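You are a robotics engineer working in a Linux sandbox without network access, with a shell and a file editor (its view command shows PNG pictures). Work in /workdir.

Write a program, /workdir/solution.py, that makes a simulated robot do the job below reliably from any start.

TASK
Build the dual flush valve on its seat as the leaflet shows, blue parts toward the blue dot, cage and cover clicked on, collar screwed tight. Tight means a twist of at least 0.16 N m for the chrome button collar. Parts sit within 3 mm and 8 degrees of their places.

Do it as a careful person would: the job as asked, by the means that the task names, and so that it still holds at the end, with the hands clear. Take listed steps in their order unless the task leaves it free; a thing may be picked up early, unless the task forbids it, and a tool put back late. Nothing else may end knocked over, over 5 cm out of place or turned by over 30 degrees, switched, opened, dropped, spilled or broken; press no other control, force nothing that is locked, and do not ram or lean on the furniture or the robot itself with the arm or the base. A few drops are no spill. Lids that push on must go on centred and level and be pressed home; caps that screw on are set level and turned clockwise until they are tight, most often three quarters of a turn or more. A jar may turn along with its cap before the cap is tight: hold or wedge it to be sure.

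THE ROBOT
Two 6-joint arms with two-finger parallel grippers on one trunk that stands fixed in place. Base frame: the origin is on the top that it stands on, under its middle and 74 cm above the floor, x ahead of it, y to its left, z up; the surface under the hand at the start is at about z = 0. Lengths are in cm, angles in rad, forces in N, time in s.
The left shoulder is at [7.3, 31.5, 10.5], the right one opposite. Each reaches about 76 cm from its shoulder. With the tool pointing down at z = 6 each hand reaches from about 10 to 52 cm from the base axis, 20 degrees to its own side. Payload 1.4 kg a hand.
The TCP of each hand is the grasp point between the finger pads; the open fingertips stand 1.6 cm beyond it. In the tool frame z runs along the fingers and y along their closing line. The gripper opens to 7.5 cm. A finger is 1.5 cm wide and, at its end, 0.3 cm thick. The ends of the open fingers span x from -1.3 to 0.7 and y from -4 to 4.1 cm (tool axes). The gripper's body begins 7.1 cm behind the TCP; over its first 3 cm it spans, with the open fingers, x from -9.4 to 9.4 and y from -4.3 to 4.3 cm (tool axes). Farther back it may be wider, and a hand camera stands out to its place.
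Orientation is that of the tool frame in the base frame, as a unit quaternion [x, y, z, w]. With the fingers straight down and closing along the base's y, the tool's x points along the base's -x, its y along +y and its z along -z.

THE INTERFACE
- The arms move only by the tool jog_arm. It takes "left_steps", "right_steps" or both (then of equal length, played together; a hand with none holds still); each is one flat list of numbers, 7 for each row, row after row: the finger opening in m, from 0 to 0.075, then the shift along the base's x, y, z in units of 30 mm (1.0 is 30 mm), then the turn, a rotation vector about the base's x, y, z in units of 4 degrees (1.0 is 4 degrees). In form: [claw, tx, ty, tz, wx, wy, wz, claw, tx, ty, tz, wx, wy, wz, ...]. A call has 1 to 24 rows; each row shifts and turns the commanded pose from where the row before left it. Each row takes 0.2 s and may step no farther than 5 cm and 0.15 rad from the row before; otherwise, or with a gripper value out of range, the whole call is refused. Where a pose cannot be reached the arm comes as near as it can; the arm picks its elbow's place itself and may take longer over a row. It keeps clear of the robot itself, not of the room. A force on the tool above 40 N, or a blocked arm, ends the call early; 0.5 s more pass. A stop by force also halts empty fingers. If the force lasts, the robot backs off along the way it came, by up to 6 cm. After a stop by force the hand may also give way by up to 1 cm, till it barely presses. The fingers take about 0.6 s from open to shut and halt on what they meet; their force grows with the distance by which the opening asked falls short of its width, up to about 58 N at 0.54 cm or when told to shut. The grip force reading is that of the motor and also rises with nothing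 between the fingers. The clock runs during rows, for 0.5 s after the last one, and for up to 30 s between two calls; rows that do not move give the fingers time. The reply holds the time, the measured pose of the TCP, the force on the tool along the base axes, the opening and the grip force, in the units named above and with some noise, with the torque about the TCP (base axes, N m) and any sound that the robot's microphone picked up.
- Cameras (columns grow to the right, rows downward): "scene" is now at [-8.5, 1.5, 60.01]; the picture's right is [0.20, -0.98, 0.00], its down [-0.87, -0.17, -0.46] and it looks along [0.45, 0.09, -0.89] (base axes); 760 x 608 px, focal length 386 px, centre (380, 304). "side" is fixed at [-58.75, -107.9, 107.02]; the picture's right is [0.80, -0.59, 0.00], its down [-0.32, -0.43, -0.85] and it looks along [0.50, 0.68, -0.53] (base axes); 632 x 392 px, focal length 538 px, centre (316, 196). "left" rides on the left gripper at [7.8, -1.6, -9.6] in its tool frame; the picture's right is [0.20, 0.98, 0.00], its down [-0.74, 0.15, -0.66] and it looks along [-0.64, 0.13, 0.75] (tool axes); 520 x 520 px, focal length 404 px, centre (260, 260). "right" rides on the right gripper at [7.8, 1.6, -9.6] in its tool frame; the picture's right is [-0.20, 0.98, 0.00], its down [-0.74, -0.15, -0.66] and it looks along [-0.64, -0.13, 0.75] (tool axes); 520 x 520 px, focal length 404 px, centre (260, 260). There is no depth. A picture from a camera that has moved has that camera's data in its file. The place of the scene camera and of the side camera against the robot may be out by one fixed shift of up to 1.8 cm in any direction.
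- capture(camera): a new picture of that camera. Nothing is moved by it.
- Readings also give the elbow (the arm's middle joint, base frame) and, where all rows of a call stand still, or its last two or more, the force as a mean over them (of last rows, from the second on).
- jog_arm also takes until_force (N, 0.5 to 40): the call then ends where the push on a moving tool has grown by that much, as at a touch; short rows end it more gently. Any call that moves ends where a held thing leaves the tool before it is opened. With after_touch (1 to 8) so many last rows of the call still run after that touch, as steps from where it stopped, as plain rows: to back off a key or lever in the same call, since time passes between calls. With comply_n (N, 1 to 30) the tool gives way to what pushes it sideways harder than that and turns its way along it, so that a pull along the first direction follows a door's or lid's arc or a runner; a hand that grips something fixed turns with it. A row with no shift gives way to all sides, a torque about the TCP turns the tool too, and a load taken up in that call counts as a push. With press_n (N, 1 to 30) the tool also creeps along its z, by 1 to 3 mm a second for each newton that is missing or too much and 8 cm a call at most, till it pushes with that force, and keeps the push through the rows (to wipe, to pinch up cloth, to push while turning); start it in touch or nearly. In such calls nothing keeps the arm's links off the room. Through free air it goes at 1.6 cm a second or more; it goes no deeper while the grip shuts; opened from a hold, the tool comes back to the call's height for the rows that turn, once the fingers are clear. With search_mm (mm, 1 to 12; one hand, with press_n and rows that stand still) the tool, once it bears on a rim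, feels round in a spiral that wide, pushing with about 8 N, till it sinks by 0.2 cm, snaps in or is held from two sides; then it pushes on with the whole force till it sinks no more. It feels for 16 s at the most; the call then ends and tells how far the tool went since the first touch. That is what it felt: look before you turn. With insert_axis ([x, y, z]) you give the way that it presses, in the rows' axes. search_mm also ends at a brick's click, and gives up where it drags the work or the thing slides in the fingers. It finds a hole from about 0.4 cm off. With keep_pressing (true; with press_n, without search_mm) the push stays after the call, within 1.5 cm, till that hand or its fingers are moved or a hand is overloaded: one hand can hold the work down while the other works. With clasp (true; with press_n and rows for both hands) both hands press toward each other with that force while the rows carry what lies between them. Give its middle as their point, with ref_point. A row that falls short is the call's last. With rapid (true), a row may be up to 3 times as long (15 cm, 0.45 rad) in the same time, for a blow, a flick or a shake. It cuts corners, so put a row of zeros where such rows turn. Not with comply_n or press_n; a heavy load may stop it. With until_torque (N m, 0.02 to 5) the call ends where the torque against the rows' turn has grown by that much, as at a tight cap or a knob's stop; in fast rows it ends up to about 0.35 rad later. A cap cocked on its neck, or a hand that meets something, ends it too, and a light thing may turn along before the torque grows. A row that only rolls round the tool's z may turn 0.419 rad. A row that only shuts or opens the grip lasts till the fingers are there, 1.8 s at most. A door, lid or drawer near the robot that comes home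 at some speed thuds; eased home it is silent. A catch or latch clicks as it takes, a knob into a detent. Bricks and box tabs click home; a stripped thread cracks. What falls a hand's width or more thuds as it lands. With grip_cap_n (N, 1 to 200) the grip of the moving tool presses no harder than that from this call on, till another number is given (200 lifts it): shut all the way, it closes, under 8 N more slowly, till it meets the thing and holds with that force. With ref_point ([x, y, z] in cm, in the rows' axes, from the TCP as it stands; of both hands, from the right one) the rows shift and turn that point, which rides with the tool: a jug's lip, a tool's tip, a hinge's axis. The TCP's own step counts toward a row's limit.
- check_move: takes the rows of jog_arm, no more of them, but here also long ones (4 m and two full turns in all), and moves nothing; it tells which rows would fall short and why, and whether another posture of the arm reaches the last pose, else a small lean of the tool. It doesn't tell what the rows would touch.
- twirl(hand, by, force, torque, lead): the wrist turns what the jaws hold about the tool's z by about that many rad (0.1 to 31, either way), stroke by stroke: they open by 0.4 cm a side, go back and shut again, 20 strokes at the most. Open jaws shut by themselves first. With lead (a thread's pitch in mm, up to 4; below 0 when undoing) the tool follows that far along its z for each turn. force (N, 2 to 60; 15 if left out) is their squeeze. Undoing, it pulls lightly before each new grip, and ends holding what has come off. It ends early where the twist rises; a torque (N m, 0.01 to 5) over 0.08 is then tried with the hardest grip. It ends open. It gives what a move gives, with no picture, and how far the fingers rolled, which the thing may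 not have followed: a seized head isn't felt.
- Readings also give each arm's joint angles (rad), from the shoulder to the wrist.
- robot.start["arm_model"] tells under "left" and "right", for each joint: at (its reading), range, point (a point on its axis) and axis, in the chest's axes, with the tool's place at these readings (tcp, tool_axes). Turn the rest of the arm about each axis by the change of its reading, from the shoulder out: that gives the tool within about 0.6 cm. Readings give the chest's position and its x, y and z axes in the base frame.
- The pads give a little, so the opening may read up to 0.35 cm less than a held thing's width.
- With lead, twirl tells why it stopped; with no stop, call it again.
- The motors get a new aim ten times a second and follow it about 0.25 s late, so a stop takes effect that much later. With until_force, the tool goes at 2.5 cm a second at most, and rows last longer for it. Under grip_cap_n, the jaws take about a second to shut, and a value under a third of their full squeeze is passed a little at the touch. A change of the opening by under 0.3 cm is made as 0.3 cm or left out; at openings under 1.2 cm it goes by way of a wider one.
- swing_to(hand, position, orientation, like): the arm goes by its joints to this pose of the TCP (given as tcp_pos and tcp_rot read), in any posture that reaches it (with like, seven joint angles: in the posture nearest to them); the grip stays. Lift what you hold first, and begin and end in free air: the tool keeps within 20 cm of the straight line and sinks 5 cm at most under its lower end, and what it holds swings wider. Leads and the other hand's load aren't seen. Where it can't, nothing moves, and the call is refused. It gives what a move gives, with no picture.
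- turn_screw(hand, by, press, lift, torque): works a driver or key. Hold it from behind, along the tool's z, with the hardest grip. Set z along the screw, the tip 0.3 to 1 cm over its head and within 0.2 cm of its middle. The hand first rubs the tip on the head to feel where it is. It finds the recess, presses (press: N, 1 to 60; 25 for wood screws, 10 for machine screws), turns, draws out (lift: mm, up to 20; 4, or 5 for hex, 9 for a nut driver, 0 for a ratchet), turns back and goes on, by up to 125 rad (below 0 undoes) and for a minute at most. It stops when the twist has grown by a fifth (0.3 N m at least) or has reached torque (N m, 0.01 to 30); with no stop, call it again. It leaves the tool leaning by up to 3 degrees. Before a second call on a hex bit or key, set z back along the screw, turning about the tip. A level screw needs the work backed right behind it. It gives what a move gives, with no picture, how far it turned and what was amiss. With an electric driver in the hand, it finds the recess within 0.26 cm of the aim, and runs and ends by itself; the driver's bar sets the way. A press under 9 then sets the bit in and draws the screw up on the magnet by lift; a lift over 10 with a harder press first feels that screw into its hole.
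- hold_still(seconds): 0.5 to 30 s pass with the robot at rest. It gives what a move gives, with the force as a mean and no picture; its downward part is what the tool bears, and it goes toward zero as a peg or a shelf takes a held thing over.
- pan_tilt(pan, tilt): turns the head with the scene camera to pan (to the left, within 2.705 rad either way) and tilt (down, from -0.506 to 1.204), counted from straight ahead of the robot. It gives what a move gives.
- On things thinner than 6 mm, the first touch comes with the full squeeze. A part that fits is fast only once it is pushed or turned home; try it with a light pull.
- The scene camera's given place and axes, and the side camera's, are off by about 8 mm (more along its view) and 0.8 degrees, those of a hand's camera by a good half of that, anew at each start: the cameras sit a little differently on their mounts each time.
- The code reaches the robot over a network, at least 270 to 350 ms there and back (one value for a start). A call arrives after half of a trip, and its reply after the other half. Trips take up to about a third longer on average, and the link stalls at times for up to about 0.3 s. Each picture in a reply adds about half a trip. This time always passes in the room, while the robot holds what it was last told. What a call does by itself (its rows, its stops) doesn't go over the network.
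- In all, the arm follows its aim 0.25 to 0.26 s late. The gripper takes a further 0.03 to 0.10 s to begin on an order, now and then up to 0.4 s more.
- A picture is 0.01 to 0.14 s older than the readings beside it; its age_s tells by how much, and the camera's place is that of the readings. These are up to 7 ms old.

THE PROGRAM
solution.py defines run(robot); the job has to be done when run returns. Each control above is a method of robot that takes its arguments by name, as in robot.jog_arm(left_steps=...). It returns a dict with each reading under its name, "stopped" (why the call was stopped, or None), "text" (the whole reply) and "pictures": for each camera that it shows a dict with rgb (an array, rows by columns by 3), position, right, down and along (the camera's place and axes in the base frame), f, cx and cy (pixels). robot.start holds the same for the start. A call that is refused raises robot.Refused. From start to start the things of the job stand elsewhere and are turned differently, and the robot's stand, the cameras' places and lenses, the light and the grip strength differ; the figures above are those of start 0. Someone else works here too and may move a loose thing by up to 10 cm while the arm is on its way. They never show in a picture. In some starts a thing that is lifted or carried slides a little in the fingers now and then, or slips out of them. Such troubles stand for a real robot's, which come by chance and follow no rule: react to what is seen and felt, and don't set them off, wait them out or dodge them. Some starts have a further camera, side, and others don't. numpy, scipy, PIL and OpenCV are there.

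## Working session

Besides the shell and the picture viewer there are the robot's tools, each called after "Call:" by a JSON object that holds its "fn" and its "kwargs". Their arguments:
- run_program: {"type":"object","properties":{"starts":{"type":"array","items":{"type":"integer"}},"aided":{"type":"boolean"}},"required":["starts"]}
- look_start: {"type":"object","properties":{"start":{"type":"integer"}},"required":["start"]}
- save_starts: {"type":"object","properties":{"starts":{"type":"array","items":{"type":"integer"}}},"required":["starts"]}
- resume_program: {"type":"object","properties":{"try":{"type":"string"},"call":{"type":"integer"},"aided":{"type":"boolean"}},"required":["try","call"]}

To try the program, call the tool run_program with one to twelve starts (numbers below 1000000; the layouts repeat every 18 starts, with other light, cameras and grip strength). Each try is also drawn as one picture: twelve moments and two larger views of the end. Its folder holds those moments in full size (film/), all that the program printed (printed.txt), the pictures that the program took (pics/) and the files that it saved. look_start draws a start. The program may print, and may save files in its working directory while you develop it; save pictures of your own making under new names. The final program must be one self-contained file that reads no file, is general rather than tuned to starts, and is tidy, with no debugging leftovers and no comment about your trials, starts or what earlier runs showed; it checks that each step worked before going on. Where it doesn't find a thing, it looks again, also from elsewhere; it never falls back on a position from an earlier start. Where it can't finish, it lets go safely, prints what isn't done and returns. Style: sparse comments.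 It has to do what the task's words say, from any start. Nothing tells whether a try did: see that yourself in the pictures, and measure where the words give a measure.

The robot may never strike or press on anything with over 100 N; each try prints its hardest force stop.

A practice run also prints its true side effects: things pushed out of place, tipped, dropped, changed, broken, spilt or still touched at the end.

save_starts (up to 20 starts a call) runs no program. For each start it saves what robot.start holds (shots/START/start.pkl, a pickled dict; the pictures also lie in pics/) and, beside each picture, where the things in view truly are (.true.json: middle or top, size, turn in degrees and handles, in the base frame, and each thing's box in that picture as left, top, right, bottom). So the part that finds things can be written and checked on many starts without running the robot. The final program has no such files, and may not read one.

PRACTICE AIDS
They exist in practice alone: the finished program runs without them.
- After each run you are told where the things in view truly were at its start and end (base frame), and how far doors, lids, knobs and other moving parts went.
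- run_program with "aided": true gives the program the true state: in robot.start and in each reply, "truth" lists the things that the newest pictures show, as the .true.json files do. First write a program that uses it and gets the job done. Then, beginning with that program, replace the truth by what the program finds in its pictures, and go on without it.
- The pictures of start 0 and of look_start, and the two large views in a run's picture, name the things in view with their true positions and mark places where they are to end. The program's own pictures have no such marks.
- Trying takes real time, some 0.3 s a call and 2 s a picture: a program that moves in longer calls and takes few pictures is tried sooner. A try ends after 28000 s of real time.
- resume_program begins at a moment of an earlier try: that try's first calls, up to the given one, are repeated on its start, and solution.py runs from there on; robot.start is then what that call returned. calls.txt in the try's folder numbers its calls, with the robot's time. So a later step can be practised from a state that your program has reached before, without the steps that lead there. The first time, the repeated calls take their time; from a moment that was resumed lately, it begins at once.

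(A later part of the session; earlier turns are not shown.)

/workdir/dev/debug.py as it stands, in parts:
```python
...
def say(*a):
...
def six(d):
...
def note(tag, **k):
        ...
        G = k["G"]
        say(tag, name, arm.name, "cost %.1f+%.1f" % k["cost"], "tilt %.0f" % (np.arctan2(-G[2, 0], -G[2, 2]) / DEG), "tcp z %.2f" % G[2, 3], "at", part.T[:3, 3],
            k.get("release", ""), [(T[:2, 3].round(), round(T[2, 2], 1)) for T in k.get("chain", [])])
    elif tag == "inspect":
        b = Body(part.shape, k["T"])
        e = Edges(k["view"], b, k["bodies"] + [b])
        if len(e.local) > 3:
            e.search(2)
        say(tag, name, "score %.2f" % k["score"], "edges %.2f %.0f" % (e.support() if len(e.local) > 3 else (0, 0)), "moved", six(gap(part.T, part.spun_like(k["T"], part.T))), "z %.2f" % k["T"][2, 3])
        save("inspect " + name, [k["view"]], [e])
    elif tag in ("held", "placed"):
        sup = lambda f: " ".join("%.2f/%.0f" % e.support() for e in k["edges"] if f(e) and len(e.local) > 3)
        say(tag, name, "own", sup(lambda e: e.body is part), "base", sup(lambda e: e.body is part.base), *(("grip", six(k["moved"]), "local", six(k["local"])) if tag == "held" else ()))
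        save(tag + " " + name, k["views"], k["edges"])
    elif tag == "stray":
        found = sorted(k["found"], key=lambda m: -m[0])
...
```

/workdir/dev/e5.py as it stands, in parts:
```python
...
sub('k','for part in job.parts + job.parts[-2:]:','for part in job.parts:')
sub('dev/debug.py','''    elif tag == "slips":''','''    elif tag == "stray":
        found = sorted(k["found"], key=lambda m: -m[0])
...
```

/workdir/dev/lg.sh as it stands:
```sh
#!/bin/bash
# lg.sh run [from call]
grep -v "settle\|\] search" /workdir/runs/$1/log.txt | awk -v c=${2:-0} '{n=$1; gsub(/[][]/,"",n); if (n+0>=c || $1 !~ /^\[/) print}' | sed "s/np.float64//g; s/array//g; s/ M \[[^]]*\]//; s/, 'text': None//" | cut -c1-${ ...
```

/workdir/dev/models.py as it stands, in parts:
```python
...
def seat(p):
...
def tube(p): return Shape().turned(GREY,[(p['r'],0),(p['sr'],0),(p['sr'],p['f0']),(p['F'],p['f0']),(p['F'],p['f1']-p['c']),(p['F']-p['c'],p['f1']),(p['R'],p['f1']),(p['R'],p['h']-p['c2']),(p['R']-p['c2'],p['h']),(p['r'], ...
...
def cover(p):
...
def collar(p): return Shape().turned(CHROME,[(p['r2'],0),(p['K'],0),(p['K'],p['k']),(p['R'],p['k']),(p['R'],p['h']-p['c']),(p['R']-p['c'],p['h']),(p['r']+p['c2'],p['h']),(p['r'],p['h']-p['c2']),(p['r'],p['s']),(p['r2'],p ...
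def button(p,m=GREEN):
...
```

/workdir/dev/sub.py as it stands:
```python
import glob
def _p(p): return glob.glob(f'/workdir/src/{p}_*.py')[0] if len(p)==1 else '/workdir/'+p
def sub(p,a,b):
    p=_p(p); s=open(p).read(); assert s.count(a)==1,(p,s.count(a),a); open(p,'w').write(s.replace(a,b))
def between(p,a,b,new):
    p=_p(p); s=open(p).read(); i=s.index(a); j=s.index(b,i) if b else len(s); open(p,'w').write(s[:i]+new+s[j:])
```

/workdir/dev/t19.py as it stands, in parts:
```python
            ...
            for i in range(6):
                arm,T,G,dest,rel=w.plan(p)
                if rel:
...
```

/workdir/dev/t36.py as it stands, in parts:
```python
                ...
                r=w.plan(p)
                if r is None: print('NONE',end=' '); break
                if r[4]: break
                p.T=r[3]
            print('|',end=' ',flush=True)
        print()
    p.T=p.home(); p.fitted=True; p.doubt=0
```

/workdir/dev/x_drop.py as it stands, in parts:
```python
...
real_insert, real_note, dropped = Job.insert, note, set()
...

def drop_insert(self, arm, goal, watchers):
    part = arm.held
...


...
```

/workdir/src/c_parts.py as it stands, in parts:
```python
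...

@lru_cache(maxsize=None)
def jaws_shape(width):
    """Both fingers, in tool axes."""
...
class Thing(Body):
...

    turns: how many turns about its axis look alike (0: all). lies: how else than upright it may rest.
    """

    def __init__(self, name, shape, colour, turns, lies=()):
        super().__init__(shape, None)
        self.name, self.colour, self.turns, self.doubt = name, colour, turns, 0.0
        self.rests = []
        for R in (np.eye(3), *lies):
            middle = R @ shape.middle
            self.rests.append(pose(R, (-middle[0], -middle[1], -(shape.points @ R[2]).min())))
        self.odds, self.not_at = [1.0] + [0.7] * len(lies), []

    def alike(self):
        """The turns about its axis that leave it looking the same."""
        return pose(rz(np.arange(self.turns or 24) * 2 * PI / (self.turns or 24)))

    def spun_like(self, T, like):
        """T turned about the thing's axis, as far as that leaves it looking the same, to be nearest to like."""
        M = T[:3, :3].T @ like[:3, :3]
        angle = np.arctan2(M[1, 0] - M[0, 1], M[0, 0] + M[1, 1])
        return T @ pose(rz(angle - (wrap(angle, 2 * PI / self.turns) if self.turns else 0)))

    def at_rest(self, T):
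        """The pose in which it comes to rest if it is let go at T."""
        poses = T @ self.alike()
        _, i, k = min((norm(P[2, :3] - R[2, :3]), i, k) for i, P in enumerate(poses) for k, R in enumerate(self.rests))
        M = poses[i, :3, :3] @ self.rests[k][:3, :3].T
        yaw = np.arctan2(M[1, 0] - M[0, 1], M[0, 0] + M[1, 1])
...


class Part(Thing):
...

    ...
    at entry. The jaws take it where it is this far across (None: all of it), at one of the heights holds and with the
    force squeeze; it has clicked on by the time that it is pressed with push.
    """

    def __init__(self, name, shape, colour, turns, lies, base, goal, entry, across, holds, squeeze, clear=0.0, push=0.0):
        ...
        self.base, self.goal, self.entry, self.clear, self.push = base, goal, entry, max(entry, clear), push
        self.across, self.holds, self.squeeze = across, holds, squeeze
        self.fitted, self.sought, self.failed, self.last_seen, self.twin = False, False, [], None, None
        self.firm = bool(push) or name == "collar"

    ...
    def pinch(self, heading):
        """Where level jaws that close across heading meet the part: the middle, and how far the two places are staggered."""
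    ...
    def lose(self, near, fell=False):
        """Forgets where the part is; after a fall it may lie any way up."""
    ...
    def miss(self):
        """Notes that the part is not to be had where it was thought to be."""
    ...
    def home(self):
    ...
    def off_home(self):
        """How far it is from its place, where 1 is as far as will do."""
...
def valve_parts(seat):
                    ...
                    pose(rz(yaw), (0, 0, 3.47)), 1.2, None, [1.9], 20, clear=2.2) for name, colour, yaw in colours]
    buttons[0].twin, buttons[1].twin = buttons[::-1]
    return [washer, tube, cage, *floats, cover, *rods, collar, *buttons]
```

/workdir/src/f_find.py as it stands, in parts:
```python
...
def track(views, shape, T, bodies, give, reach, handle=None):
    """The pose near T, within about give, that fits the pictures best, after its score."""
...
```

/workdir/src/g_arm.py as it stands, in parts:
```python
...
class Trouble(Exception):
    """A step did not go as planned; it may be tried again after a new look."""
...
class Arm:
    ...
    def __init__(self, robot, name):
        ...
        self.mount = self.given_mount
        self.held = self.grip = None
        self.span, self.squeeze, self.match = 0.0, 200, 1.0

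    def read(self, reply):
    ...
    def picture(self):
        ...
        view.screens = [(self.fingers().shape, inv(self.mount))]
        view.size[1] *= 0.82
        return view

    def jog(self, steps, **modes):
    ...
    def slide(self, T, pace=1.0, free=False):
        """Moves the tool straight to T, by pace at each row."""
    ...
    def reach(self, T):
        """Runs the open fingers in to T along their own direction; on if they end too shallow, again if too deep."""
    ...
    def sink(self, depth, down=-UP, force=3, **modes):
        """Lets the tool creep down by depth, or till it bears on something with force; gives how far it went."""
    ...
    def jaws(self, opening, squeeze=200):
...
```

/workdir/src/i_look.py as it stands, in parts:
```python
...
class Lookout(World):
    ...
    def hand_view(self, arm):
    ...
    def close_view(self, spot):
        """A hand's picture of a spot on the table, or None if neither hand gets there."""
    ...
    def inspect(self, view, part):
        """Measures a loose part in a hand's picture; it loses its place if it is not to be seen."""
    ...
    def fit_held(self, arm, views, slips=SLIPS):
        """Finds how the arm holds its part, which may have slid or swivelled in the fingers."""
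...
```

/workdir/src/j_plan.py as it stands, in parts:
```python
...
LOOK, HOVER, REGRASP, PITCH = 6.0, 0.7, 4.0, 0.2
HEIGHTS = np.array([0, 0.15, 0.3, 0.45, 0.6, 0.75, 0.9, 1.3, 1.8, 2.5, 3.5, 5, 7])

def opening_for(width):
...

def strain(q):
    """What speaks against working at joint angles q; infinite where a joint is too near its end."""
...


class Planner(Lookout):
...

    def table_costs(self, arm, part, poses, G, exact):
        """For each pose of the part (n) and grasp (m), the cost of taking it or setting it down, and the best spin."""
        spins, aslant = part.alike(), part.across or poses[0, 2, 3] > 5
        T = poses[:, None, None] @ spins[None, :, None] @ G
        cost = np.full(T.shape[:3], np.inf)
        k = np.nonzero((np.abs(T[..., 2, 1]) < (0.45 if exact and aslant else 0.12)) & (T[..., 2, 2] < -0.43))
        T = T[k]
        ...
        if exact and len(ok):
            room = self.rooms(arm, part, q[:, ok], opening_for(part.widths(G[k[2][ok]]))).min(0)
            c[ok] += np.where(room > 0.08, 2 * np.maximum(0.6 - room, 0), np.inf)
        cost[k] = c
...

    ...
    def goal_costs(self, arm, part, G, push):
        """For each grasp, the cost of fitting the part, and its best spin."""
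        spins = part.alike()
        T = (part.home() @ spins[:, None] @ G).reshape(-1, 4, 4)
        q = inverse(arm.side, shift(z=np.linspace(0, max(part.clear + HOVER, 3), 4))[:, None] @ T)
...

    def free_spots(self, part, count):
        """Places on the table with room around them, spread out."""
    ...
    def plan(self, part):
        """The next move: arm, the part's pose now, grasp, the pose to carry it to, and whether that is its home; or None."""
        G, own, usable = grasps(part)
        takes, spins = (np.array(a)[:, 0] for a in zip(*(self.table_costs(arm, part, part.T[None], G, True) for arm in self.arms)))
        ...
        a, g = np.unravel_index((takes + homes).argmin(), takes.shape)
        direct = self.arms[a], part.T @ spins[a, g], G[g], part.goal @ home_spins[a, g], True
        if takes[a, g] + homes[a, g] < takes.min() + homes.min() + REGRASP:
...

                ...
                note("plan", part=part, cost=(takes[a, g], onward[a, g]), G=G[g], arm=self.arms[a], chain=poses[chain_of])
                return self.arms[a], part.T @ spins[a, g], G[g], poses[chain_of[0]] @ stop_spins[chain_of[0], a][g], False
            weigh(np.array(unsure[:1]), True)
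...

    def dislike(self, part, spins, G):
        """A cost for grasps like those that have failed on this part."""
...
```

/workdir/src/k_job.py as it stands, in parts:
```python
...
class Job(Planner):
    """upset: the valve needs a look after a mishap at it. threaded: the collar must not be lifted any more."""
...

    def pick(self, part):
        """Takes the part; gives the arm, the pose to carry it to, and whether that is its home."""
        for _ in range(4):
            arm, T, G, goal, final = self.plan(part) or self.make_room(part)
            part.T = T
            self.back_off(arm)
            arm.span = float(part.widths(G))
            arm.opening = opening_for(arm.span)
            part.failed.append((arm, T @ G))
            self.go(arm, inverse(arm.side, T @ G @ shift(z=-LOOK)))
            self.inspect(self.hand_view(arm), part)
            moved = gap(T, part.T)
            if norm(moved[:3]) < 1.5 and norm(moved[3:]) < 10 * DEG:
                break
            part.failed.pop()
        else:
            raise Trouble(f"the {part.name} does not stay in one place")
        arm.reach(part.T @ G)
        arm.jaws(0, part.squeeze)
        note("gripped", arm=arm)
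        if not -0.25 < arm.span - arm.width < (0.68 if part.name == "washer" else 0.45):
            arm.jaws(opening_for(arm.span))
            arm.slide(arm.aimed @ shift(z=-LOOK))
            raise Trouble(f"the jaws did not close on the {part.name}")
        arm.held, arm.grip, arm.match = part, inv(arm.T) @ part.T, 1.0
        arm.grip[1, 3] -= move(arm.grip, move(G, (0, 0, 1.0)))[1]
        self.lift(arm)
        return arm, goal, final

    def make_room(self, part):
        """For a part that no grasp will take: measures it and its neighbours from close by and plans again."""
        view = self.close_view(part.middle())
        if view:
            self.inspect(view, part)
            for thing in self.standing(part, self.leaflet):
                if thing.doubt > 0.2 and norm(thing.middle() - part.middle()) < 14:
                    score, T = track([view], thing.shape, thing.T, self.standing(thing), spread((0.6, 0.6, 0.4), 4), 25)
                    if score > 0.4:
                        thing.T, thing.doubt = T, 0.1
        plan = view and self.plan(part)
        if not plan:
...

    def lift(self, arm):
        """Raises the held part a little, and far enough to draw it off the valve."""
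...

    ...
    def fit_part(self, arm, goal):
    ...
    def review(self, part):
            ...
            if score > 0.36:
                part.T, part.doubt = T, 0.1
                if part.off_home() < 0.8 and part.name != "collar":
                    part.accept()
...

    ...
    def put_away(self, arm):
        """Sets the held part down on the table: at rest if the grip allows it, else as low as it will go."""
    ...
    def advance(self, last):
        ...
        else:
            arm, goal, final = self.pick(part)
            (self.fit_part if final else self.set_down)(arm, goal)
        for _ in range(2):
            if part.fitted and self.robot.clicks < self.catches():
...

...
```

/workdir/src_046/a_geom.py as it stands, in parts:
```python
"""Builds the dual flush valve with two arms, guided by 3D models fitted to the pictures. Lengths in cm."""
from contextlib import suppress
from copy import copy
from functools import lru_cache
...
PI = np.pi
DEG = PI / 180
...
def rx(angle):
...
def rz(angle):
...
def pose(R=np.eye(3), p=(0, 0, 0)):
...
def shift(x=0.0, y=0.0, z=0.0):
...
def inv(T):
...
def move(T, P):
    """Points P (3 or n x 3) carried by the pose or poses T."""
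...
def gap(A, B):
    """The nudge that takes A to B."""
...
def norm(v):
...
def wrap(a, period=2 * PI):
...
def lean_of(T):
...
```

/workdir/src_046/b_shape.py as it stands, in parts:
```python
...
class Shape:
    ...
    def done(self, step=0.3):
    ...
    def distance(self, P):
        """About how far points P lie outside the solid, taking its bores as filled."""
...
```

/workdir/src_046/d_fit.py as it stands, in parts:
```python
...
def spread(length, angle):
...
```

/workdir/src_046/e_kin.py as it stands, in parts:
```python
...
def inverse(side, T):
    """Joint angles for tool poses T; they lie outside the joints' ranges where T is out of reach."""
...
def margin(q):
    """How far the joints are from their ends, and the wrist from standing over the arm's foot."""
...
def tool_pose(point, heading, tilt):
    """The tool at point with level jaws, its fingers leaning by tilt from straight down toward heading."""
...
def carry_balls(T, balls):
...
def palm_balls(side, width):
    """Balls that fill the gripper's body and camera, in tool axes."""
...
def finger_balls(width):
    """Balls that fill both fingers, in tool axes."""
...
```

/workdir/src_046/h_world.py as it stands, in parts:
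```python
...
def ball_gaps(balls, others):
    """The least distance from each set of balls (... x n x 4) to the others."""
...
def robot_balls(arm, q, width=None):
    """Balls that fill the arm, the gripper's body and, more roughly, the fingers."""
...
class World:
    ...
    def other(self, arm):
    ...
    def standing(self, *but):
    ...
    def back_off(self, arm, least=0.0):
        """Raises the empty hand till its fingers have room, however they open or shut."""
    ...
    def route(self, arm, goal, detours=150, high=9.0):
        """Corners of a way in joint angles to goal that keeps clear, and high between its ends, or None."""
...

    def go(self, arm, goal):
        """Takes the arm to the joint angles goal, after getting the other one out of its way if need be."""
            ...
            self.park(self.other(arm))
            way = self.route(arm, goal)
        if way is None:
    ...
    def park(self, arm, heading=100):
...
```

```bash
cd /workdir/dev && cp -r ../src ../src_047 && cat > e6.py <<'EOF'
from sub import *
sub('a','from contextlib import suppress\n','from collections import namedtuple\nfrom contextlib import suppress\n')
# ---- symmetries
between('c','    turns: how many turns','    def at_rest','''    turns: how many turns about its axis look alike (0: all). lies: how else than upright it may rest.
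    """

    def __init__(self, name, shape, colour, turns, lies=()):
        super().__init__(shape, None)
        self.name, self.colour, self.turns, self.doubt = name, colour, turns, 0.0
        self.rests = []
        for R in (np.eye(3), *lies):
            middle = R @ shape.middle
            self.rests.append(pose(R, (-middle[0], -middle[1], -(shape.points @ R[2]).min())))
        self.odds, self.not_at = [1.0] + [0.7] * len(lies), []
        self.spins = pose(rz(np.arange(turns or 24) * 2 * PI / (turns or 24)))
        self.flip = None

    def alike(self):
        """The turns that leave it looking the same."""
        return self.spins if self.flip is None else np.concatenate([self.spins, self.flip @ self.spins])

    def spun_like(self, T, like):
        """T turned, as far as that leaves the thing looking the same, to be nearest to like."""
        if self.flip is not None and T[:3, 2] @ like[:3, 2] < 0:
            T = T @ self.flip
        M = T[:3, :3].T @ like[:3, :3]
        angle = np.arctan2(M[1, 0] - M[0, 1], M[0, 0] + M[1, 1])
        return T @ pose(rz(angle - (wrap(angle, 2 * PI / self.turns) if self.turns else 0)))

''')
sub('c','''force squeeze; it has clicked on by the time that it is pressed with push.
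''','''force squeeze; rims are more widths and heights to take it by when it has fallen. It has clicked on by the time that
    it is pressed with push.
''')
sub('c','''        self.across, self.holds, self.squeeze = across, holds, squeeze
''','''        self.across, self.holds, self.squeeze, self.rims = across, holds, squeeze, []
''')
sub('c','''    buttons[0].twin, buttons[1].twin = buttons[::-1]
''','''    for button, twin in (buttons, buttons[::-1]):
        button.twin, button.rims = twin, [(None, 0.5)]
    tube.rims, cover.rims, collar.rims = [(2.18, 2.6)], [(5.6, 0.4)], [(5.7, 0.75)]
    for part in (washer, *floats, *rods):
        part.flip = pose(rx(PI), 2 * part.shape.middle)
''')
sub('j','''        spins = part.alike()
        T = (part.home()''','''        spins = part.spins
        T = (part.home()''')
sub('k','part.T, part.doubt = T, 0.1\n                if part.off_home()','part.T, part.doubt = part.spun_like(T, part.home()), 0.1\n                if part.off_home()')
# ---- grasps
between('j','@lru_cache(maxsize=None)\ndef grasps','def strain','''def hand_balls(side, opening):
    return np.vstack([finger_balls(opening), palm_balls(side, opening)])


def side_grasps(part, tilts, holds, depths):
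    """Tool poses in the part's frame whose jaws close across its axis, and what speaks against each."""
    headings = [h for h in np.arange(24 if part.turns else 1) * 15 * DEG if part.pinch(h)[2] < 1.1]
    heading, tilt, hold, depth = (g.ravel() for g in np.meshgrid(headings, tilts * DEG, holds, depths))
    x, y, stagger = np.array([part.pinch(h) for h in headings])[np.searchsorted(headings, heading)].T
    G = tool_pose(np.c_[x, y, hold], heading, tilt) @ shift(-0.05 - 0.3 * np.sin(2 * tilt) * (depth < 0.5), 0, depth - 1.72)
    cost = 0.4 * (depth < 0.5) + 2 * (depth < 0.3) + 0.25 * np.array([holds.index(h) for h in hold]) + 3 * stagger
    return G, cost + 1.5 * (part.across is None) * (np.abs(np.cos(heading)) > 0.7)


def reachable(part, G, widths):
    """Which of the tool poses G the open fingers get to without meeting the part."""
    ok = np.zeros(len(G), bool)
    for width in np.unique(widths):
        k = np.flatnonzero(widths == width)
        for opening, back in ((width + 0.7, 0), (opening_for(width), 1), (opening_for(width), 2.5)):
            balls = carry_balls(G[k] @ shift(z=-back), hand_balls(1, opening))
            room = part.shape.distance(balls[..., :3].reshape(-1, 3)).reshape(balls.shape[:-1]) - balls[..., 3]
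            k = k[room.min(1) > 0.05]
        ok[k] = True
    return ok


@lru_cache(maxsize=None)
def grasps(part):
    """Tool poses in the part's frame, what speaks against each, and in which of its rests each can be taken."""
    G, cost = side_grasps(part, np.r_[-175:-30:10, -30:40:5, 45:185:10], part.holds, (0.4, 1.0))
    widths = part.widths(G)
    usable, ok = np.zeros((len(part.rests), len(G)), bool), reachable(part, G, widths)
    for width in np.unique(widths[ok]):
        k = np.flatnonzero(ok & (widths == width))
        hand = np.vstack([finger_balls(width + 0.7), palm_balls(1, width), palm_balls(-1, width)])
        for i, rest in enumerate(part.rests):
            for spin in part.alike()[::6] if part.turns == 0 else [np.eye(4)]:
                T = rest @ spin @ G[k]
                balls = carry_balls(T, hand)
                usable[i, k] |= (np.abs(T[:, 2, 1]) < 0.05) & (T[:, 2, 2] < -0.45) & ((balls[..., 2] - balls[..., 3]).min(1) > 0.1)
    k = usable.any(0)
    return G[k], cost[k], usable[:, k]


@lru_cache(maxsize=None)
def spare_grasps(part):
    """Tool poses in the part's frame from all sides and from end to end, what speaks against each, and the widths."""
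    depths, length, found = np.array([0.13, 0.4, 1.0]), np.ptp(part.shape.points[:, 2]), []
    for across, hold in [(part.across, hold) for hold in part.holds] + part.rims:
        G, cost = side_grasps(part, np.arange(-180, 180, 10), [hold], depths[part.shape.radius > 2:][:3])
        found.append((G, cost, np.full(len(G), across) if across else part.widths(G)))
    if length < 5:
        heading, roll, depth = (g.ravel() for g in np.meshgrid(np.arange(24 if part.turns else 1) * 15 * DEG, (1, -1), depths))
        G = pose(rz(heading) @ rx(roll * PI / 2), part.shape.middle) @ shift(-0.05, 0, depth - 1.72)
        found.append((G, 1 + 2 * (depth < 0.3), np.full(len(G), length.round(1))))
    G, cost, widths = (np.concatenate(a) for a in zip(*found))
    k = reachable(part, G, widths)
    return G[k], cost[k], widths[k]


'''.replace("depths[part.shape.radius > 2:][:3]","depths"))
sub('j','''HEIGHTS = ''','''Step = namedtuple("Step", "arm T G span opening then goal")
HEIGHTS = ''')
sub('j','''    def table_costs(self, arm, part, poses, G, exact):''','''    def table_costs(self, arm, part, poses, G, exact, openings=None):''')
sub('j','''        spins, aslant = part.alike(), part.across or poses[0, 2, 3] > 5
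''','''        spins, aslant = part.alike(), 0.45 if exact and (part.across or poses[0, 2, 3] > 5) else 0.12
''')
sub('j','(0.45 if exact and aslant else 0.12)','(aslant if openings is None else 0.55)')
sub('j','''            room = self.rooms(arm, part, q[:, ok], opening_for(part.widths(G[k[2][ok]]))).min(0)
''','''            openings = opening_for(part.widths(G)) if openings is None else openings
            room = self.rooms(arm, part, q[:, ok], openings[k[2][ok]]).min(0)
''')
sub('j','''        """The next move: arm, the part's pose now, grasp, the pose to carry it to, and whether that is its home; or None."""
''','''        """The next step, which fits the part or sets it down where a better grasp can take it; or None."""

        def step(a, g, then, goal):
            span = float(part.widths(G[g]))
            return Step(self.arms[a], part.T @ spins[a, g], G[g], span, opening_for(span), then, goal)

''')
sub('j','direct = self.arms[a], part.T @ spins[a, g], G[g], part.goal @ home_spins[a, g], True','direct = step(a, g, "fit_part", part.goal @ home_spins[a, g])')
sub('j','return self.arms[a], part.T @ spins[a, g], G[g], poses[chain_of[0]] @ stop_spins[chain_of[0], a][g], False','return step(a, g, "set_down", poses[chain_of[0]] @ stop_spins[chain_of[0], a][g])')
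sub('j','''    def dislike(self''','''    def rescue(self, part):
        """A step that takes a part in an awkward pose by any grasp, to pass it to the other hand; or None."""
        G, own, widths = spare_grasps(part)
        takes, spins = (np.array(a)[:, 0] for a in zip(*(self.table_costs(arm, part, part.T[None], G, True, widths + 1.4)
                                                          for arm in self.arms)))
        takes, steps = takes + own + self.dislike(part, spins, G), []
        while takes.min() < np.inf and len(steps) < 10:
            a, g = np.unravel_index(takes.argmin(), takes.shape)
            steps.append(Step(self.arms[a], part.T @ spins[a, g], G[g], widths[g], widths[g] + 1.4, "hand_over", None))
            takes[a, np.linalg.norm((G - G[g])[:, :3] * [1, 1, 1, 0.4], axis=(1, 2)) < 0.45] = np.inf
            if self.meeting(self.arms[a], part, G[g], widths[g]):
                note("plan", part=part, cost=(len(steps), widths[g]), G=G[g], arm=self.arms[a], release="RESCUE")
                return steps[-1]
        return steps[0] if steps else None

    def meeting(self, giver, part, held, span):
        """How a part in the grasp held can pass to the other hand: both tools' poses and the part's in the air, and its goal."""
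        taker = self.other(giver)
        G, own, _ = grasps(part)
        homes, spins = self.goal_costs(taker, part, G, part.push)
        x, y, heading, tilt, roll = (g.ravel() for g in np.meshgrid(
            (22, 34), (-10, 0, 10), *(np.arange(*r) * DEG for r in ((0, 360, 20), (20, 125, 20), (0, 360, 30)))))
        tools = tool_pose(np.c_[x, y, 0 * x + 28], heading, tilt) @ pose(rz(roll))
        q = inverse(giver.side, np.array([tools, tools @ shift(z=-LOOK)]))
        k = np.flatnonzero(margin(q).min(0) > 0.2)
        k = k[self.room(giver, q[0, k], span) > 2]
        tools, q, best = tools[k], q[:, k], (np.inf, None)
        given = carry_balls(held @ shift(z=[0, -1.5, -3]), hand_balls(giver.side, span + 1.0)).reshape(-1, 4)
        for g in np.argsort(homes + own)[:30]:
            if homes[g] + own[g] >= best[0]:
                break
            opening = opening_for(float(part.widths(G[g])))
            rooms = np.min([ball_gaps(carry_balls(part.alike() @ G[g] @ shift(z=-back), hand_balls(taker.side, width)), given)
                            for back, width in ((0, opening - 2.2), (0, opening), (2, opening))], 0)
            alike, rooms = part.alike()[rooms > 0.15], rooms[rooms > 0.15]
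            poses = tools[:, None] @ inv(held) @ alike
            p = inverse(taker.side, np.array([poses @ G[g], poses @ G[g] @ shift(z=-LOOK)]))
            upward = (poses @ G[g] @ taker.mount)[..., 2, 2]
            costs = homes[g] + own[g] + strain(p).max(0) + strain(q).max(0)[:, None] + 3 * np.maximum(1 - rooms, 0) + 2 * (1 + upward)
            for i, j in zip(*np.unravel_index(np.argsort(costs, None)[:20], costs.shape)):
                ours, theirs = robot_balls(giver, q[0, i], span), robot_balls(taker, p[0, i, j], opening)
                apart = min(ball_gaps(ours[:-16], theirs), ball_gaps(theirs[:-16], ours))
                if costs[i, j] < best[0] and apart > 1 and self.room(taker, p[:, i, j], opening).min() > 2:
                    best = costs[i, j], (tools[i], poses[i, j] @ G[g], poses[i, j], part.goal @ spins[g])
        return best[1]

    def dislike(self''')
# ---- job
between('k','    def pick(self','    def lift(self','''    def pick(self, part):
        """Takes the part; gives the step that says how to go on."""
        for _ in range(4):
            step = self.plan(part) or self.make_room(part)
            arm, part.T = step.arm, step.T
            self.back_off(arm)
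            arm.span, arm.opening = step.span, step.opening
            part.failed.append((arm, step.T @ step.G))
            self.go(arm, inverse(arm.side, step.T @ step.G @ shift(z=-LOOK)))
            self.inspect(self.hand_view(arm), part)
            moved = gap(step.T, part.T)
            if norm(moved[:3]) < 1.5 and norm(moved[3:]) < 10 * DEG:
                break
            part.failed.pop()
        else:
            raise Trouble(f"the {part.name} does not stay in one place")
        arm.reach(part.T @ step.G)
        if part in self.rods and abs(part.T[2, 2]) < 0.3:
            arm.sink(0.7, force=1.5)
        self.grasp(arm, part, step.G)
        self.lift(arm)
        return step

    def grasp(self, arm, part, G):
        """Shuts the jaws on the part, and backs off if they close to the wrong width."""
        opening = arm.opening
        arm.jaws(0, part.squeeze)
        note("gripped", arm=arm)
        if not max(arm.span - (0.68 if part.name == "washer" else 0.45), 0.2) < arm.width < arm.span + 0.25:
            arm.jaws(opening)
            arm.slide(arm.aimed @ shift(z=-LOOK))
            raise Trouble(f"the jaws did not close on the {part.name}")
        arm.held, arm.grip, arm.match = part, inv(arm.T) @ part.T, 1.0
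        arm.grip[1, 3] -= move(arm.grip, move(G, (0, 0, 1.0)))[1]

    def make_room(self, part):
        """For a part that no usual grasp will take: measures it and its neighbours from close by and plans again."""
        view = self.close_view(part.middle())
        if view:
            self.inspect(view, part)
            for thing in self.standing(part, self.leaflet):
                if thing.doubt > 0.2 and norm(thing.middle() - part.middle()) < 14:
                    score, T = track([view], thing.shape, thing.T, self.standing(thing), spread((0.6, 0.6, 0.4), 4), 25)
                    if score > 0.4:
                        thing.T, thing.doubt = T, 0.1
        step = view and (self.plan(part) or self.rescue(part))
        if not step:
            part.miss()
            raise Trouble(f"no grasp brings the {part.name} to its place")
        return step

    def hand_over(self, giver, _=None):
        """Passes the held part to the other hand, which fits it; puts it down elsewhere if that cannot be done."""
        part, taker = giver.held, self.other(giver)
        with suppress(Trouble):
            self.fit_held(giver, [self.hand_view(giver)])
        meeting = self.meeting(giver, part, inv(giver.grip), giver.span)
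        if meeting is None:
            return self.put_away(giver)
        giving, taking, T, goal = meeting
        giver.grip, G = inv(giving) @ T, inv(T) @ taking
        self.park(taker)
        self.go(giver, inverse(giver.side, giving))
        taker.span = float(part.widths(G))
        taker.opening = opening_for(taker.span)
        self.go(taker, inverse(taker.side, taking @ shift(z=-LOOK)), meet=True)
        view = self.hand_view(taker)
        score, part.T = track([view], part.shape, giver.T @ giver.grip, self.standing(), spread(0.8, 5), 40)
        note("inspect", part=part, score=score, T=part.T, view=view, bodies=self.standing(), was=giver.T @ giver.grip)
        if score < 0.2:
            raise Trouble(f"the {part.name} is not to be seen in the other hand")
        taker.reach(part.T @ G)
        self.grasp(taker, part, G)
        giver.held = None
        giver.jaws(giver.span + 1.0)
        giver.slide(giver.aimed @ shift(z=-LOOK))
        self.park(giver)
        self.fit_part(taker, goal)

''')
sub('k','''            arm, goal, final = self.pick(part)
            (self.fit_part if final else self.set_down)(arm, goal)
''','''            step = self.pick(part)
            getattr(self, step.then)(step.arm, step.goal)
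''')
between('h','    def go(self','            way = self.route(arm, goal)','''    def go(self, arm, goal, meet=False):
        """Takes the arm to the joint angles goal; the other one gets out of its way if need be, unless they are to meet."""
        way = None
        if self.room(arm, goal[None], arm.opening, other=True)[0] > min(1.5, self.room(arm, goal[None], arm.opening)[0]) - 1e-6:
            way = self.route(arm, goal, 0)
        if way is None:
            if not meet:
                self.park(self.other(arm))
''')
sub('g','''        view.size[1] *= 0.82
''','''        view.size[1] *= 0.82
        self.bias = view.bias = view.bias if view.T[2, 2] < -0.45 or self.bias is None else self.bias
''')
sub('g','self.held = self.grip = None','self.held = self.grip = self.bias = None')
sub('dev/debug.py','six(gap(part.T, part.spun_like(k["T"], part.T)))','six(gap(k.get("was", part.T), part.spun_like(k["T"], part.T)))')
sub('dev/t36.py','''                if r is None: print('NONE',end=' '); break
                if r[4]: break
                p.T=r[3]''','''                if r is None:
                    t0=time.time(); r=w.rescue(p); m=r and w.meeting(r.arm,p,r.G,r.span)
                    print('NONE' if r is None else 'PUT' if not m else 'H%.1f g%.0f t%.0f'%(r.span,np.arccos(-m[0][2,2])/DEG,np.arccos(-m[1][2,2])/DEG),'%.0fs'%(time.time()-t0),end=' '); break
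                if r.then=='fit_part': break
                p.T=r.goal''')
sub('dev/t19.py','arm,T,G,dest,rel=w.plan(p)',"arm,T,G,_,_,rel,dest=w.plan(p); rel=rel=='fit_part'")
EOF
python3 e6.py && (timeout 550 python3 t36.py 3 4 tube "blue float" cover "blue push" > /tmp/a.txt 2>&1 & timeout 550 python3 t36.py 3 4  collar "blue button" > /tmp/b.txt 2>&1; wait); cat /tmp/a.txt /tmp/b.txt
```

```text
lift tube 1 usable 57: (33,2)r110 H2.2 g60 t50 1s | (28,-38)r-100 H2.2 g40 t76 2s | (18,6)l100 H2.2 g80 t61 2s | (15,-2)r110 H2.2 g60 t45 1s | 
blue float 1 usable 72: (21,1)l-45 r20 | (40,1)l-45 r20 | (44,-13)r-180 H4.2 g100 t43 3s | (46,-31)r-45 r20 | 
cover 1 usable 0: (38,-21)r-180 H5.6 g100 t59 1s | (35,-27)r-180 H5.6 g100 t63 1s | (45,-26)r-170 H5.6 g100 t73 1s | (20,19)l-180 H5.6 g100 t63 2s | 
blue push rod 0 usable 87: (35,20)l25 | (41,-35)r20 | (17,-27)r-15 | (43,-31)r20 | 
blue push rod 1 usable 0: (29,12)l90 H0.6 g60 t52 2s | (37,-24)r90 H0.6 g60 t50 1s | (39,-37)r90 H0.6 g60 t50 1s | (22,-10)r90 H0.6 g60 t50 2s | 
collar 1 usable 40: (20,4)| (23,2)r-80 H5.7 g60 t61 1s | (26,-38)r-90 H5.6 g60 t48 1s | (23,-18)r-90 H5.7 g60 t48 1s | 
collar 2 usable 9: (15,4)l-180 H5.7 g100 t63 2s | (17,1)l-180 H5.7 g100 t63 2s | (21,-1)r-170 H5.7 g100 t68 1s | (42,1)l-160 H5.7 g100 t60 1s | 
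blue button 1 usable 0: (42,-12)r-170 H4.1 g100 t48 1s | (43,-32)r-170 H2.0 g80 t66 1s | (37,-22)r170 H2.0 g100 t57 1s | (22,-5)r-180 H2.0 g80 t57 2s | 
blue button 2 usable 36: (36,-27)| (39,6)l85 | (46,-25)| (19,20)l85 | 
blue button 3 usable 0: (34,19)l-180 H2.2 g60 t62 1s | (42,-36)PUT 1s | (16,-26)NONE 0s | (43,-30)r-180 H2.2 g60 t51 0s | 
```

```bash
cd /workdir/dev && python3 - <<'EOF'
s=open('x_drop.py').read()
s=s[:s.index('def drop_insert')]+'''real_fit = Job.fit_part
WHICH = ("lift tube", "cover", "blue push rod", "collar", "green button", "blue button")


def drop_fit(self, arm, goal):
    part = arm.held
    rng = np.random.default_rng([int(abs(self.seat.T[0, 3]) * 1e4), self.parts.index(part)])
    if part.name not in dropped and part.name in WHICH:
        dropped.add(part.name)
        spots = np.array(self.free_spots(part, 4))
        flip = part.name not in ("lift tube", "blue push rod")
        heading, tilt, roll, z = (g.ravel() for g in np.meshgrid(np.arange(0, 360, 20) * DEG, np.arange(20, 125, 10) * DEG, np.arange(0, 360, 30) * DEG, (6, 9, 12, 15)))
        tools = (shift(z=z) @ tool_pose(spots[:, None], heading, tilt) @ pose(rz(roll))).reshape(-1, 4, 4)
        q = inverse(arm.side, tools)
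        k = np.flatnonzero(margin(q) > 0.2)
        k = k[self.room(arm, q[k], 7) > 1.0]
        lean = lean_of(tools[k] @ arm.grip) / DEG
        cost = np.abs(lean - (rng.uniform(120, 170) if flip else 70)) / 10 + tools[k, 2, 3] / 3
        k = k[cost.argmin()]
        self.go(arm, q[k])
        part.lose((arm.T @ arm.grip @ shift(*part.shape.middle))[:3, 3], fell=True)
        say("DROP", part.name, "lean %.0f" % (lean_of(arm.T @ arm.grip) / DEG), "z %.1f" % arm.T[2, 3])
        arm.held = None
        arm.jaws(7)
        arm.slide(arm.aimed @ shift(z=-4))
        raise Trouble(f"the {part.name} was let go for practice")
    return real_fit(self, arm, goal)


Job.fit_part = drop_fit
'''
open('x_flip.py','w').write(s)
EOF
cd .. && python3 dev/build.py EXTRA=dev/x_flip.py
```

```text
2795 lines
```

Call:
{"fn": "run_program", "kwargs": {"starts": [7,8,9,12], "aided": true}}

```text
start 7: the program ran to its end; ended at 1064 s after 412 calls; force stops 0; side effects: none; picture: runs/048_start7/film.png
truly, at the start (base frame, cm): red valve washer middle [24.5, 34.1, 0.5], turned 163.0 degrees; grey lift tube middle [34.7, -13.6, 3.9], turned 76.0 degrees; blue float middle [25.7, 25.2, 2.1], turned -71.0 degrees; green float middle [26.3, 15.7, 1.3], turned 54.0 degrees; blue dotted button middle [14.6, 5.7, 1.1], turned -5.0 degrees; green dotted button middle [17.0, -15.7, 1.1], turned 88.0 degrees; valve cage middle [14.9, -5.0, 3.1], turned -78.0 degrees; grey valve cover middle [47.1, 30.4, 1.2], turned 129.0 degrees; chrome button collar middle [48.5, -31.5, 1.7], turned -122.0 degrees; valve leaflet middle [59.7, -0.4, 13.3], turned -95.0 degrees
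truly, at the end (base frame, cm): red valve washer middle [33.3, 1.8, 2.9], turned 106.0 degrees; grey lift tube middle [33.3, 1.8, 6.7], turned -169.0 degrees; blue float middle [33.3, 6.7, 7.5], turned -149.0 degrees; green float middle [33.3, -3.2, 6.7], turned 82.0 degrees; blue push rod middle [27.3, -19.6, 2.5], turned -90.0 degrees; blue dotted button middle [14.6, 5.7, 1.1], turned -5.0 degrees; green push rod middle [27.3, -23.8, 2.5], turned -90.0 degrees; green dotted button middle [17.0, -15.7, 1.1], turned 88.0 degrees; valve cage middle [33.3, 1.8, 7.6], turned -90.0 degrees; grey valve cover middle [22.0, 45.7, 2.6], turned 175.0 degrees; chrome button collar middle [48.5, -31.5, 1.7], turned -122.0 degrees
Trying again: the lift tube was let go for practice
Trying again: the left arm cannot reach that far
Trying again: the cover is not where it was seen
Trying again: the cover is not where it was seen
Trying again: the cover is not where it was seen
Trying again: no grasp brings the cover to its place
Trying again: the cover is not where it was seen
Trying again: no grasp brings the cover to its place
Trying again: the cover was not found
Stopped: gave up on the cover. Not fitted: cover, blue push rod, green push rod, collar, blue button, green button.

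start 8: the program ran to its end; ended at 696 s after 249 calls; force stops 0; side effects: none; picture: runs/048_start8/film.png
truly, at the start (base frame, cm): red valve washer middle [20.6, 13.1, 0.5], turned -35.0 degrees; grey lift tube middle [39.8, 38.2, 3.9], turned -156.0 degrees; blue float middle [13.0, 49.7, 2.1], turned 101.0 degrees; green float middle [22.6, 3.4, 1.3], turned -87.0 degrees; blue dotted button middle [37.8, 46.9, 1.1], turned -41.0 degrees; green dotted button middle [52.3, -16.3, 1.1], turned 88.0 degrees; valve cage middle [34.3, -10.7, 3.1], turned -104.0 degrees; grey valve cover middle [21.1, 32.2, 1.2], turned 14.0 degrees; chrome button collar middle [36.8, -25.2, 1.7], turned 139.0 degrees; valve leaflet middle [54.7, 10.2, 13.3], turned -85.0 degrees
truly, at the end (base frame, cm): red valve washer middle [33.3, 11.8, 2.9], turned -18.0 degrees; grey lift tube middle [31.0, -47.6, 1.6], turned -7.0 degrees; blue float middle [13.0, 49.7, 2.1], turned 101.0 degrees; green float middle [22.6, 3.4, 1.3], turned -87.0 degrees; blue push rod middle [27.3, -9.6, 2.5], turned -90.0 degrees; blue dotted button middle [37.8, 46.9, 1.1], turned -41.0 degrees; green push rod middle [27.3, -13.8, 2.5], turned -90.0 degrees; green dotted button middle [52.3, -16.3, 1.1], turned 88.0 degrees; valve cage middle [34.3, -10.7, 3.1], turned -104.0 degrees; grey valve cover middle [21.1, 32.2, 1.2], turned 14.0 degrees; chrome button collar middle [36.8, -25.2, 1.7], turned 139.0 degrees
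Trying again: the left arm stopped short (the lift tube slipped out)
Trying again: the lift tube is not where it was seen
Trying again: the lift tube is not where it was seen
Trying again: no grasp brings the lift tube to its place
Trying again: no grasp brings the lift tube to its place
Trying again: the lift tube is not where it was seen
Trying again: the lift tube is not where it was seen
Trying again: no grasp brings the lift tube to its place
Stopped: gave up on the lift tube. Not fitted: lift tube, cage, blue float, green float, cover, blue push rod, green push rod, collar, blue button, green button.

start 9: the program ran to its end; ended at 2568 s after 997 calls; force stops 0; side effects: none; picture: runs/048_start9/film.png
truly, at the start (base frame, cm): red valve washer middle [16.5, 1.4, 0.5], turned -171.0 degrees; grey lift tube middle [21.6, 9.3, 3.9], turned -5.0 degrees; blue float middle [11.0, 17.1, 2.1], turned -142.0 degrees; green float middle [20.2, -37.9, 1.3], turned -73.0 degrees; blue push rod middle [27.3, -29.6, 2.5], turned -90.0 degrees; blue dotted button middle [41.7, 15.5, 1.1], turned 85.0 degrees; green push rod middle [27.3, -33.8, 2.5], turned -90.0 degrees; green dotted button middle [48.5, -17.0, 1.1], turned 171.0 degrees; valve cage middle [43.3, -31.4, 3.1], turned 3.0 degrees; grey valve cover middle [43.7, 22.0, 1.2], turned 175.0 degrees; chrome button collar middle [16.3, -13.2, 1.7], turned 44.0 degrees; valve leaflet middle [63.2, -5.0, 13.3], turned -86.0 degrees
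truly, at the end (base frame, cm): red valve washer middle [33.4, -8.2, 2.9], turned -90.0 degrees; grey lift tube middle [33.4, -8.1, 6.7], turned 52.0 degrees; blue float middle [33.3, -3.2, 7.5], turned 173.0 degrees; green float middle [33.3, -13.2, 6.7], turned 79.0 degrees; blue push rod middle [33.3, -7.3, 14.0], turned 25.0 degrees; blue dotted button middle [33.2, -7.2, 15.8], turned 91.0 degrees; green push rod middle [33.3, -9.2, 14.0], turned -44.0 degrees; green dotted button middle [40.6, -67.8, 1.0], turned 107.0 degrees; valve cage middle [33.3, -8.2, 7.6], turned -90.0 degrees; grey valve cover middle [33.3, -8.2, 12.4], turned 90.0 degrees; chrome button collar middle [33.3, -8.2, 13.8], turned -70.0 degrees
Trying again: the jaws did not close on the washer
Trying again: the lift tube was let go for practice
Trying again: the jaws did not close on the lift tube
Trying again: the jaws did not close on the lift tube
Trying again: attempt to get argmin of an empty sequence
Trying again: the right arm stopped short (the blue push rod slipped out)
Trying again: the right arm cannot reach that far
Trying again: the collar was not found
Trying again: the jaws did not close on the collar
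Trying again: the jaws did not close on the collar
Trying again: the collar is not where it was seen
Trying again: no grasp brings the collar to its place
Trying again: attempt to get argmin of an empty sequence
Trying again: the green button was let go for practice
Trying again: no grasp brings the green button to its place
Trying again: the green button is not where it was seen
Trying again: the green button is not where it was seen
Trying again: no grasp brings the green button to its place
Trying again: the green button was not found
Trying again: no grasp brings the green button to its place
Trying again: no grasp brings the green button to its place
Stopped: gave up on the green button. Not fitted: green button.

start 12: the program ran to its end; ended at 2055 s after 796 calls; force stops 0; side effects: none; picture: runs/048_start12/film.png
truly, at the start (base frame, cm): red valve washer middle [43.3, 23.5, 0.5], turned 72.0 degrees; grey lift tube middle [32.9, 22.4, 3.9], turned 112.0 degrees; blue float middle [45.5, 9.0, 2.1], turned -3.0 degrees; green float middle [27.7, -7.8, 1.3], turned 147.0 degrees; blue dotted button middle [19.3, 5.0, 1.1], turned 83.0 degrees; green push rod middle [27.3, -23.8, 2.5], turned -90.0 degrees; green dotted button middle [15.9, -15.1, 1.1], turned -106.0 degrees; valve cage middle [39.8, -19.8, 3.1], turned 142.0 degrees; grey valve cover middle [38.9, 34.7, 1.2], turned 127.0 degrees; chrome button collar middle [20.0, -3.6, 1.7], turned 56.0 degrees; valve leaflet middle [62.5, 7.1, 13.3], turned -96.0 degrees
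truly, at the end (base frame, cm): red valve washer middle [33.2, 1.8, 2.9], turned 38.0 degrees; grey lift tube middle [33.2, 1.8, 6.7], turned -48.0 degrees; blue float middle [33.3, 6.8, 7.5], turned -55.0 degrees; green float middle [33.3, -3.2, 6.7], turned 164.0 degrees; blue dotted button middle [33.3, 2.9, 15.8], turned 89.0 degrees; green dotted button middle [33.2, 0.9, 15.8], turned -92.0 degrees; valve cage middle [33.3, 1.8, 7.6], turned -90.0 degrees; grey valve cover middle [33.3, 1.8, 12.4], turned 90.0 degrees; chrome button collar middle [33.3, 1.8, 13.8], turned -7.0 degrees
Trying again: the lift tube was let go for practice
Trying again: the cover was let go for practice
Trying again: the blue push rod was let go for practice
Trying again: the collar is not where it was seen
Trying again: the right arm cannot reach that far
Trying again: the blue button was let go for practice
Trying again: the green button was let go for practice
The valve is built.
```

```bash
cd /workdir; f(){ dev/lg.sh $1 $2 165 | grep "DROP\|stray\|TRUTH\|TROUBLE\|inspect\|plan\|gripped\|set down" | sed 's/ seat \[.*//; s/ F \[[^]]*\]//; s/edges [0-9.]* [0-9]* //' | head -$3; }; echo == 8; f 048_start8 60 34; echo == 7;  grep -n "DROP cover" runs/048_start7/log.txt; f 048_start7 $(grep "DROP cover" runs/048_start7/log.txt | sed 's/^\[\([0-9]*\).*/\1/') 22
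```

```text
== 8
[78] plan lift tube left cost 0.0+0.0 tilt 10 tcp z 7.32 at [40.32 38.23 -0.  ]  []
[80] inspect lift tube score 0.73 moved [0.9 4.8 4.5mm 0.6 -0.7 -0.0deg] z 0.45
[84]   gripped {}  w 2.11
[89] TROUBLE the left arm stopped short (the lift tube slipped out)
[110] inspect lift tube score 0.26 moved [15.8 -5.8 -0.3mm 0.3 1.8 -12.0deg] z 2.19
[110]    TRUTH ([31.0, -47.6, 1.6], 98, -7.0)
[110] TROUBLE the lift tube is not where it was seen
[133] inspect lift tube score 0.27 moved [21.8 -1.5 0.7mm -0.1 1.8 -12.3deg] z 2.29
[133]    TRUTH ([31.0, -47.6, 1.6], 98, -7.0)
[133] TROUBLE the lift tube is not where it was seen
[157] inspect lift tube score 0.30 moved [-0.1 3.8 -1.2mm -3.4 0.8 0.2deg] z 2.10
[157]    TRUTH ([31.0, -47.6, 1.6], 98, -7.0)
[157] TROUBLE no grasp brings the lift tube to its place
[180] inspect lift tube score 0.31 moved [0.4 3.2 -2.1mm 0.5 0.4 3.4deg] z 2.02
[180]    TRUTH ([31.0, -47.6, 1.6], 98, -7.0)
[180] TROUBLE no grasp brings the lift tube to its place
[203] inspect lift tube score 0.29 moved [-1.2 12.9 21.7mm 97.0 -16.4 -0.0deg] z 2.17
[203]    TRUTH ([31.0, -47.6, 1.6], 98, -7.0)
[203] TROUBLE the lift tube is not where it was seen
[226] inspect lift tube score 0.29 moved [2.2 16.3 22.0mm 97.1 -16.3 -0.0deg] z 2.20
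[226]    TRUTH ([31.0, -47.6, 1.6], 98, -7.0)
[226] TROUBLE the lift tube is not where it was seen
[245] TROUBLE no grasp brings the lift tube to its place
== 7
142:[257] DROP cover lean 100 z 11.9
[257] DROP cover lean 100 z 11.9
[258] TROUBLE the left arm cannot reach that far
[276] plan cover left cost 0.6+0.2 tilt 20 tcp z 3.02 at [23.8  48.17 -0.  ]  []
[278] inspect cover score 0.32 moved [0.1 3.1 17.8mm 179.7 5.6 -0.0deg] z 1.78
[278]    TRUTH ([22.0, 45.7, 2.6], 107, 175.0)
[278] TROUBLE the cover is not where it was seen
[296] inspect cover score 0.37 moved [0.8 5.5 -7.7mm -0.2 -0.2 7.2deg] z 1.63
[296]    TRUTH ([22.0, 45.7, 2.6], 107, 175.0)
[296] plan cover left cost 1.0+5.6 tilt -180 tcp z -0.92 at [23.2  48.32  1.63] RESCUE []
[298] inspect cover score 0.25 moved [-23.5 -3.9 -26.6mm -2.4 -178.8 -0.1deg] z -1.03
[298]    TRUTH ([22.0, 45.7, 2.6], 107, 175.0)
[298] TROUBLE the cover is not where it was seen
[318] inspect cover score 0.27 moved [5.8 -10.1 -8.3mm -2.2 -4.3 -1.0deg] z 1.57
[318]    TRUTH ([22.0, 45.7, 2.6], 107, 175.0)
[318] TROUBLE the cover is not where it was seen
[341] inspect cover score 0.33 moved [1.8 -6.1 0.6mm 8.0 -4.5 -3.3deg] z 2.46
[341]    TRUTH ([22.0, 45.7, 2.6], 107, 175.0)
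[341] TROUBLE no grasp brings the cover to its place
[365] inspect cover score 0.33 moved [1.8 -5.8 -0.2mm 7.8 -5.0 -5.6deg] z 2.38
[365]    TRUTH ([22.0, 45.7, 2.6], 107, 175.0)
[365] TROUBLE the cover is not where it was seen
[389] inspect cover score 0.34 moved [-3.1 8.2 -3.3mm 2.7 3.6 -0.3deg] z 1.49
```

```bash
cd /workdir && grep "search" runs/048_start8/log.txt | sed -n 3,22p | cut -c1-70 | tr '\n' ' ' | sed "s/search {'low': //g; s/'lift tube': //g"; python3 - <<'EOF'
import cv2,numpy as np
f=['runs/048_start8/o0110_inspect_lift_tube.jpg','runs/048_start8/o0157_inspect_lift_tube.jpg','runs/048_start8/o0203_inspect_lift_tube.jpg','runs/048_start7/o0278_inspect_cover.jpg']
ims=[cv2.imread(x) for x in f]
im=np.vstack([np.hstack(ims[:2]),np.hstack(ims[2:])]); cv2.imwrite('v/a.jpg',cv2.resize(im,None,fx=0.7,fy=0.7,interpolation=cv2.INTER_AREA))
EOF
```

```text
[41] {'rod stand': 0.54, 'blue float': 0.0, 'blue butto [43] {'rod stand': 0.54, 'blue float': 0.0}} [46] {'rod stand': 0.54, 'blue float': 0.0}} [49] {'rod stand': 0.54}} [96] {0.33}} [98] {0.33}} [100] {0.33}} [102] {0.33}} [104] {0.33}} [106] {0.33}} [116] {0.33}} [118] {0.33}} [120] {0.33}} [123] {0.33}} [127] {0.33}} [129] {0.33}} [139] {0.31}} [141] {0.32}} [143] {0.32}} [146] {0.32}} 
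```

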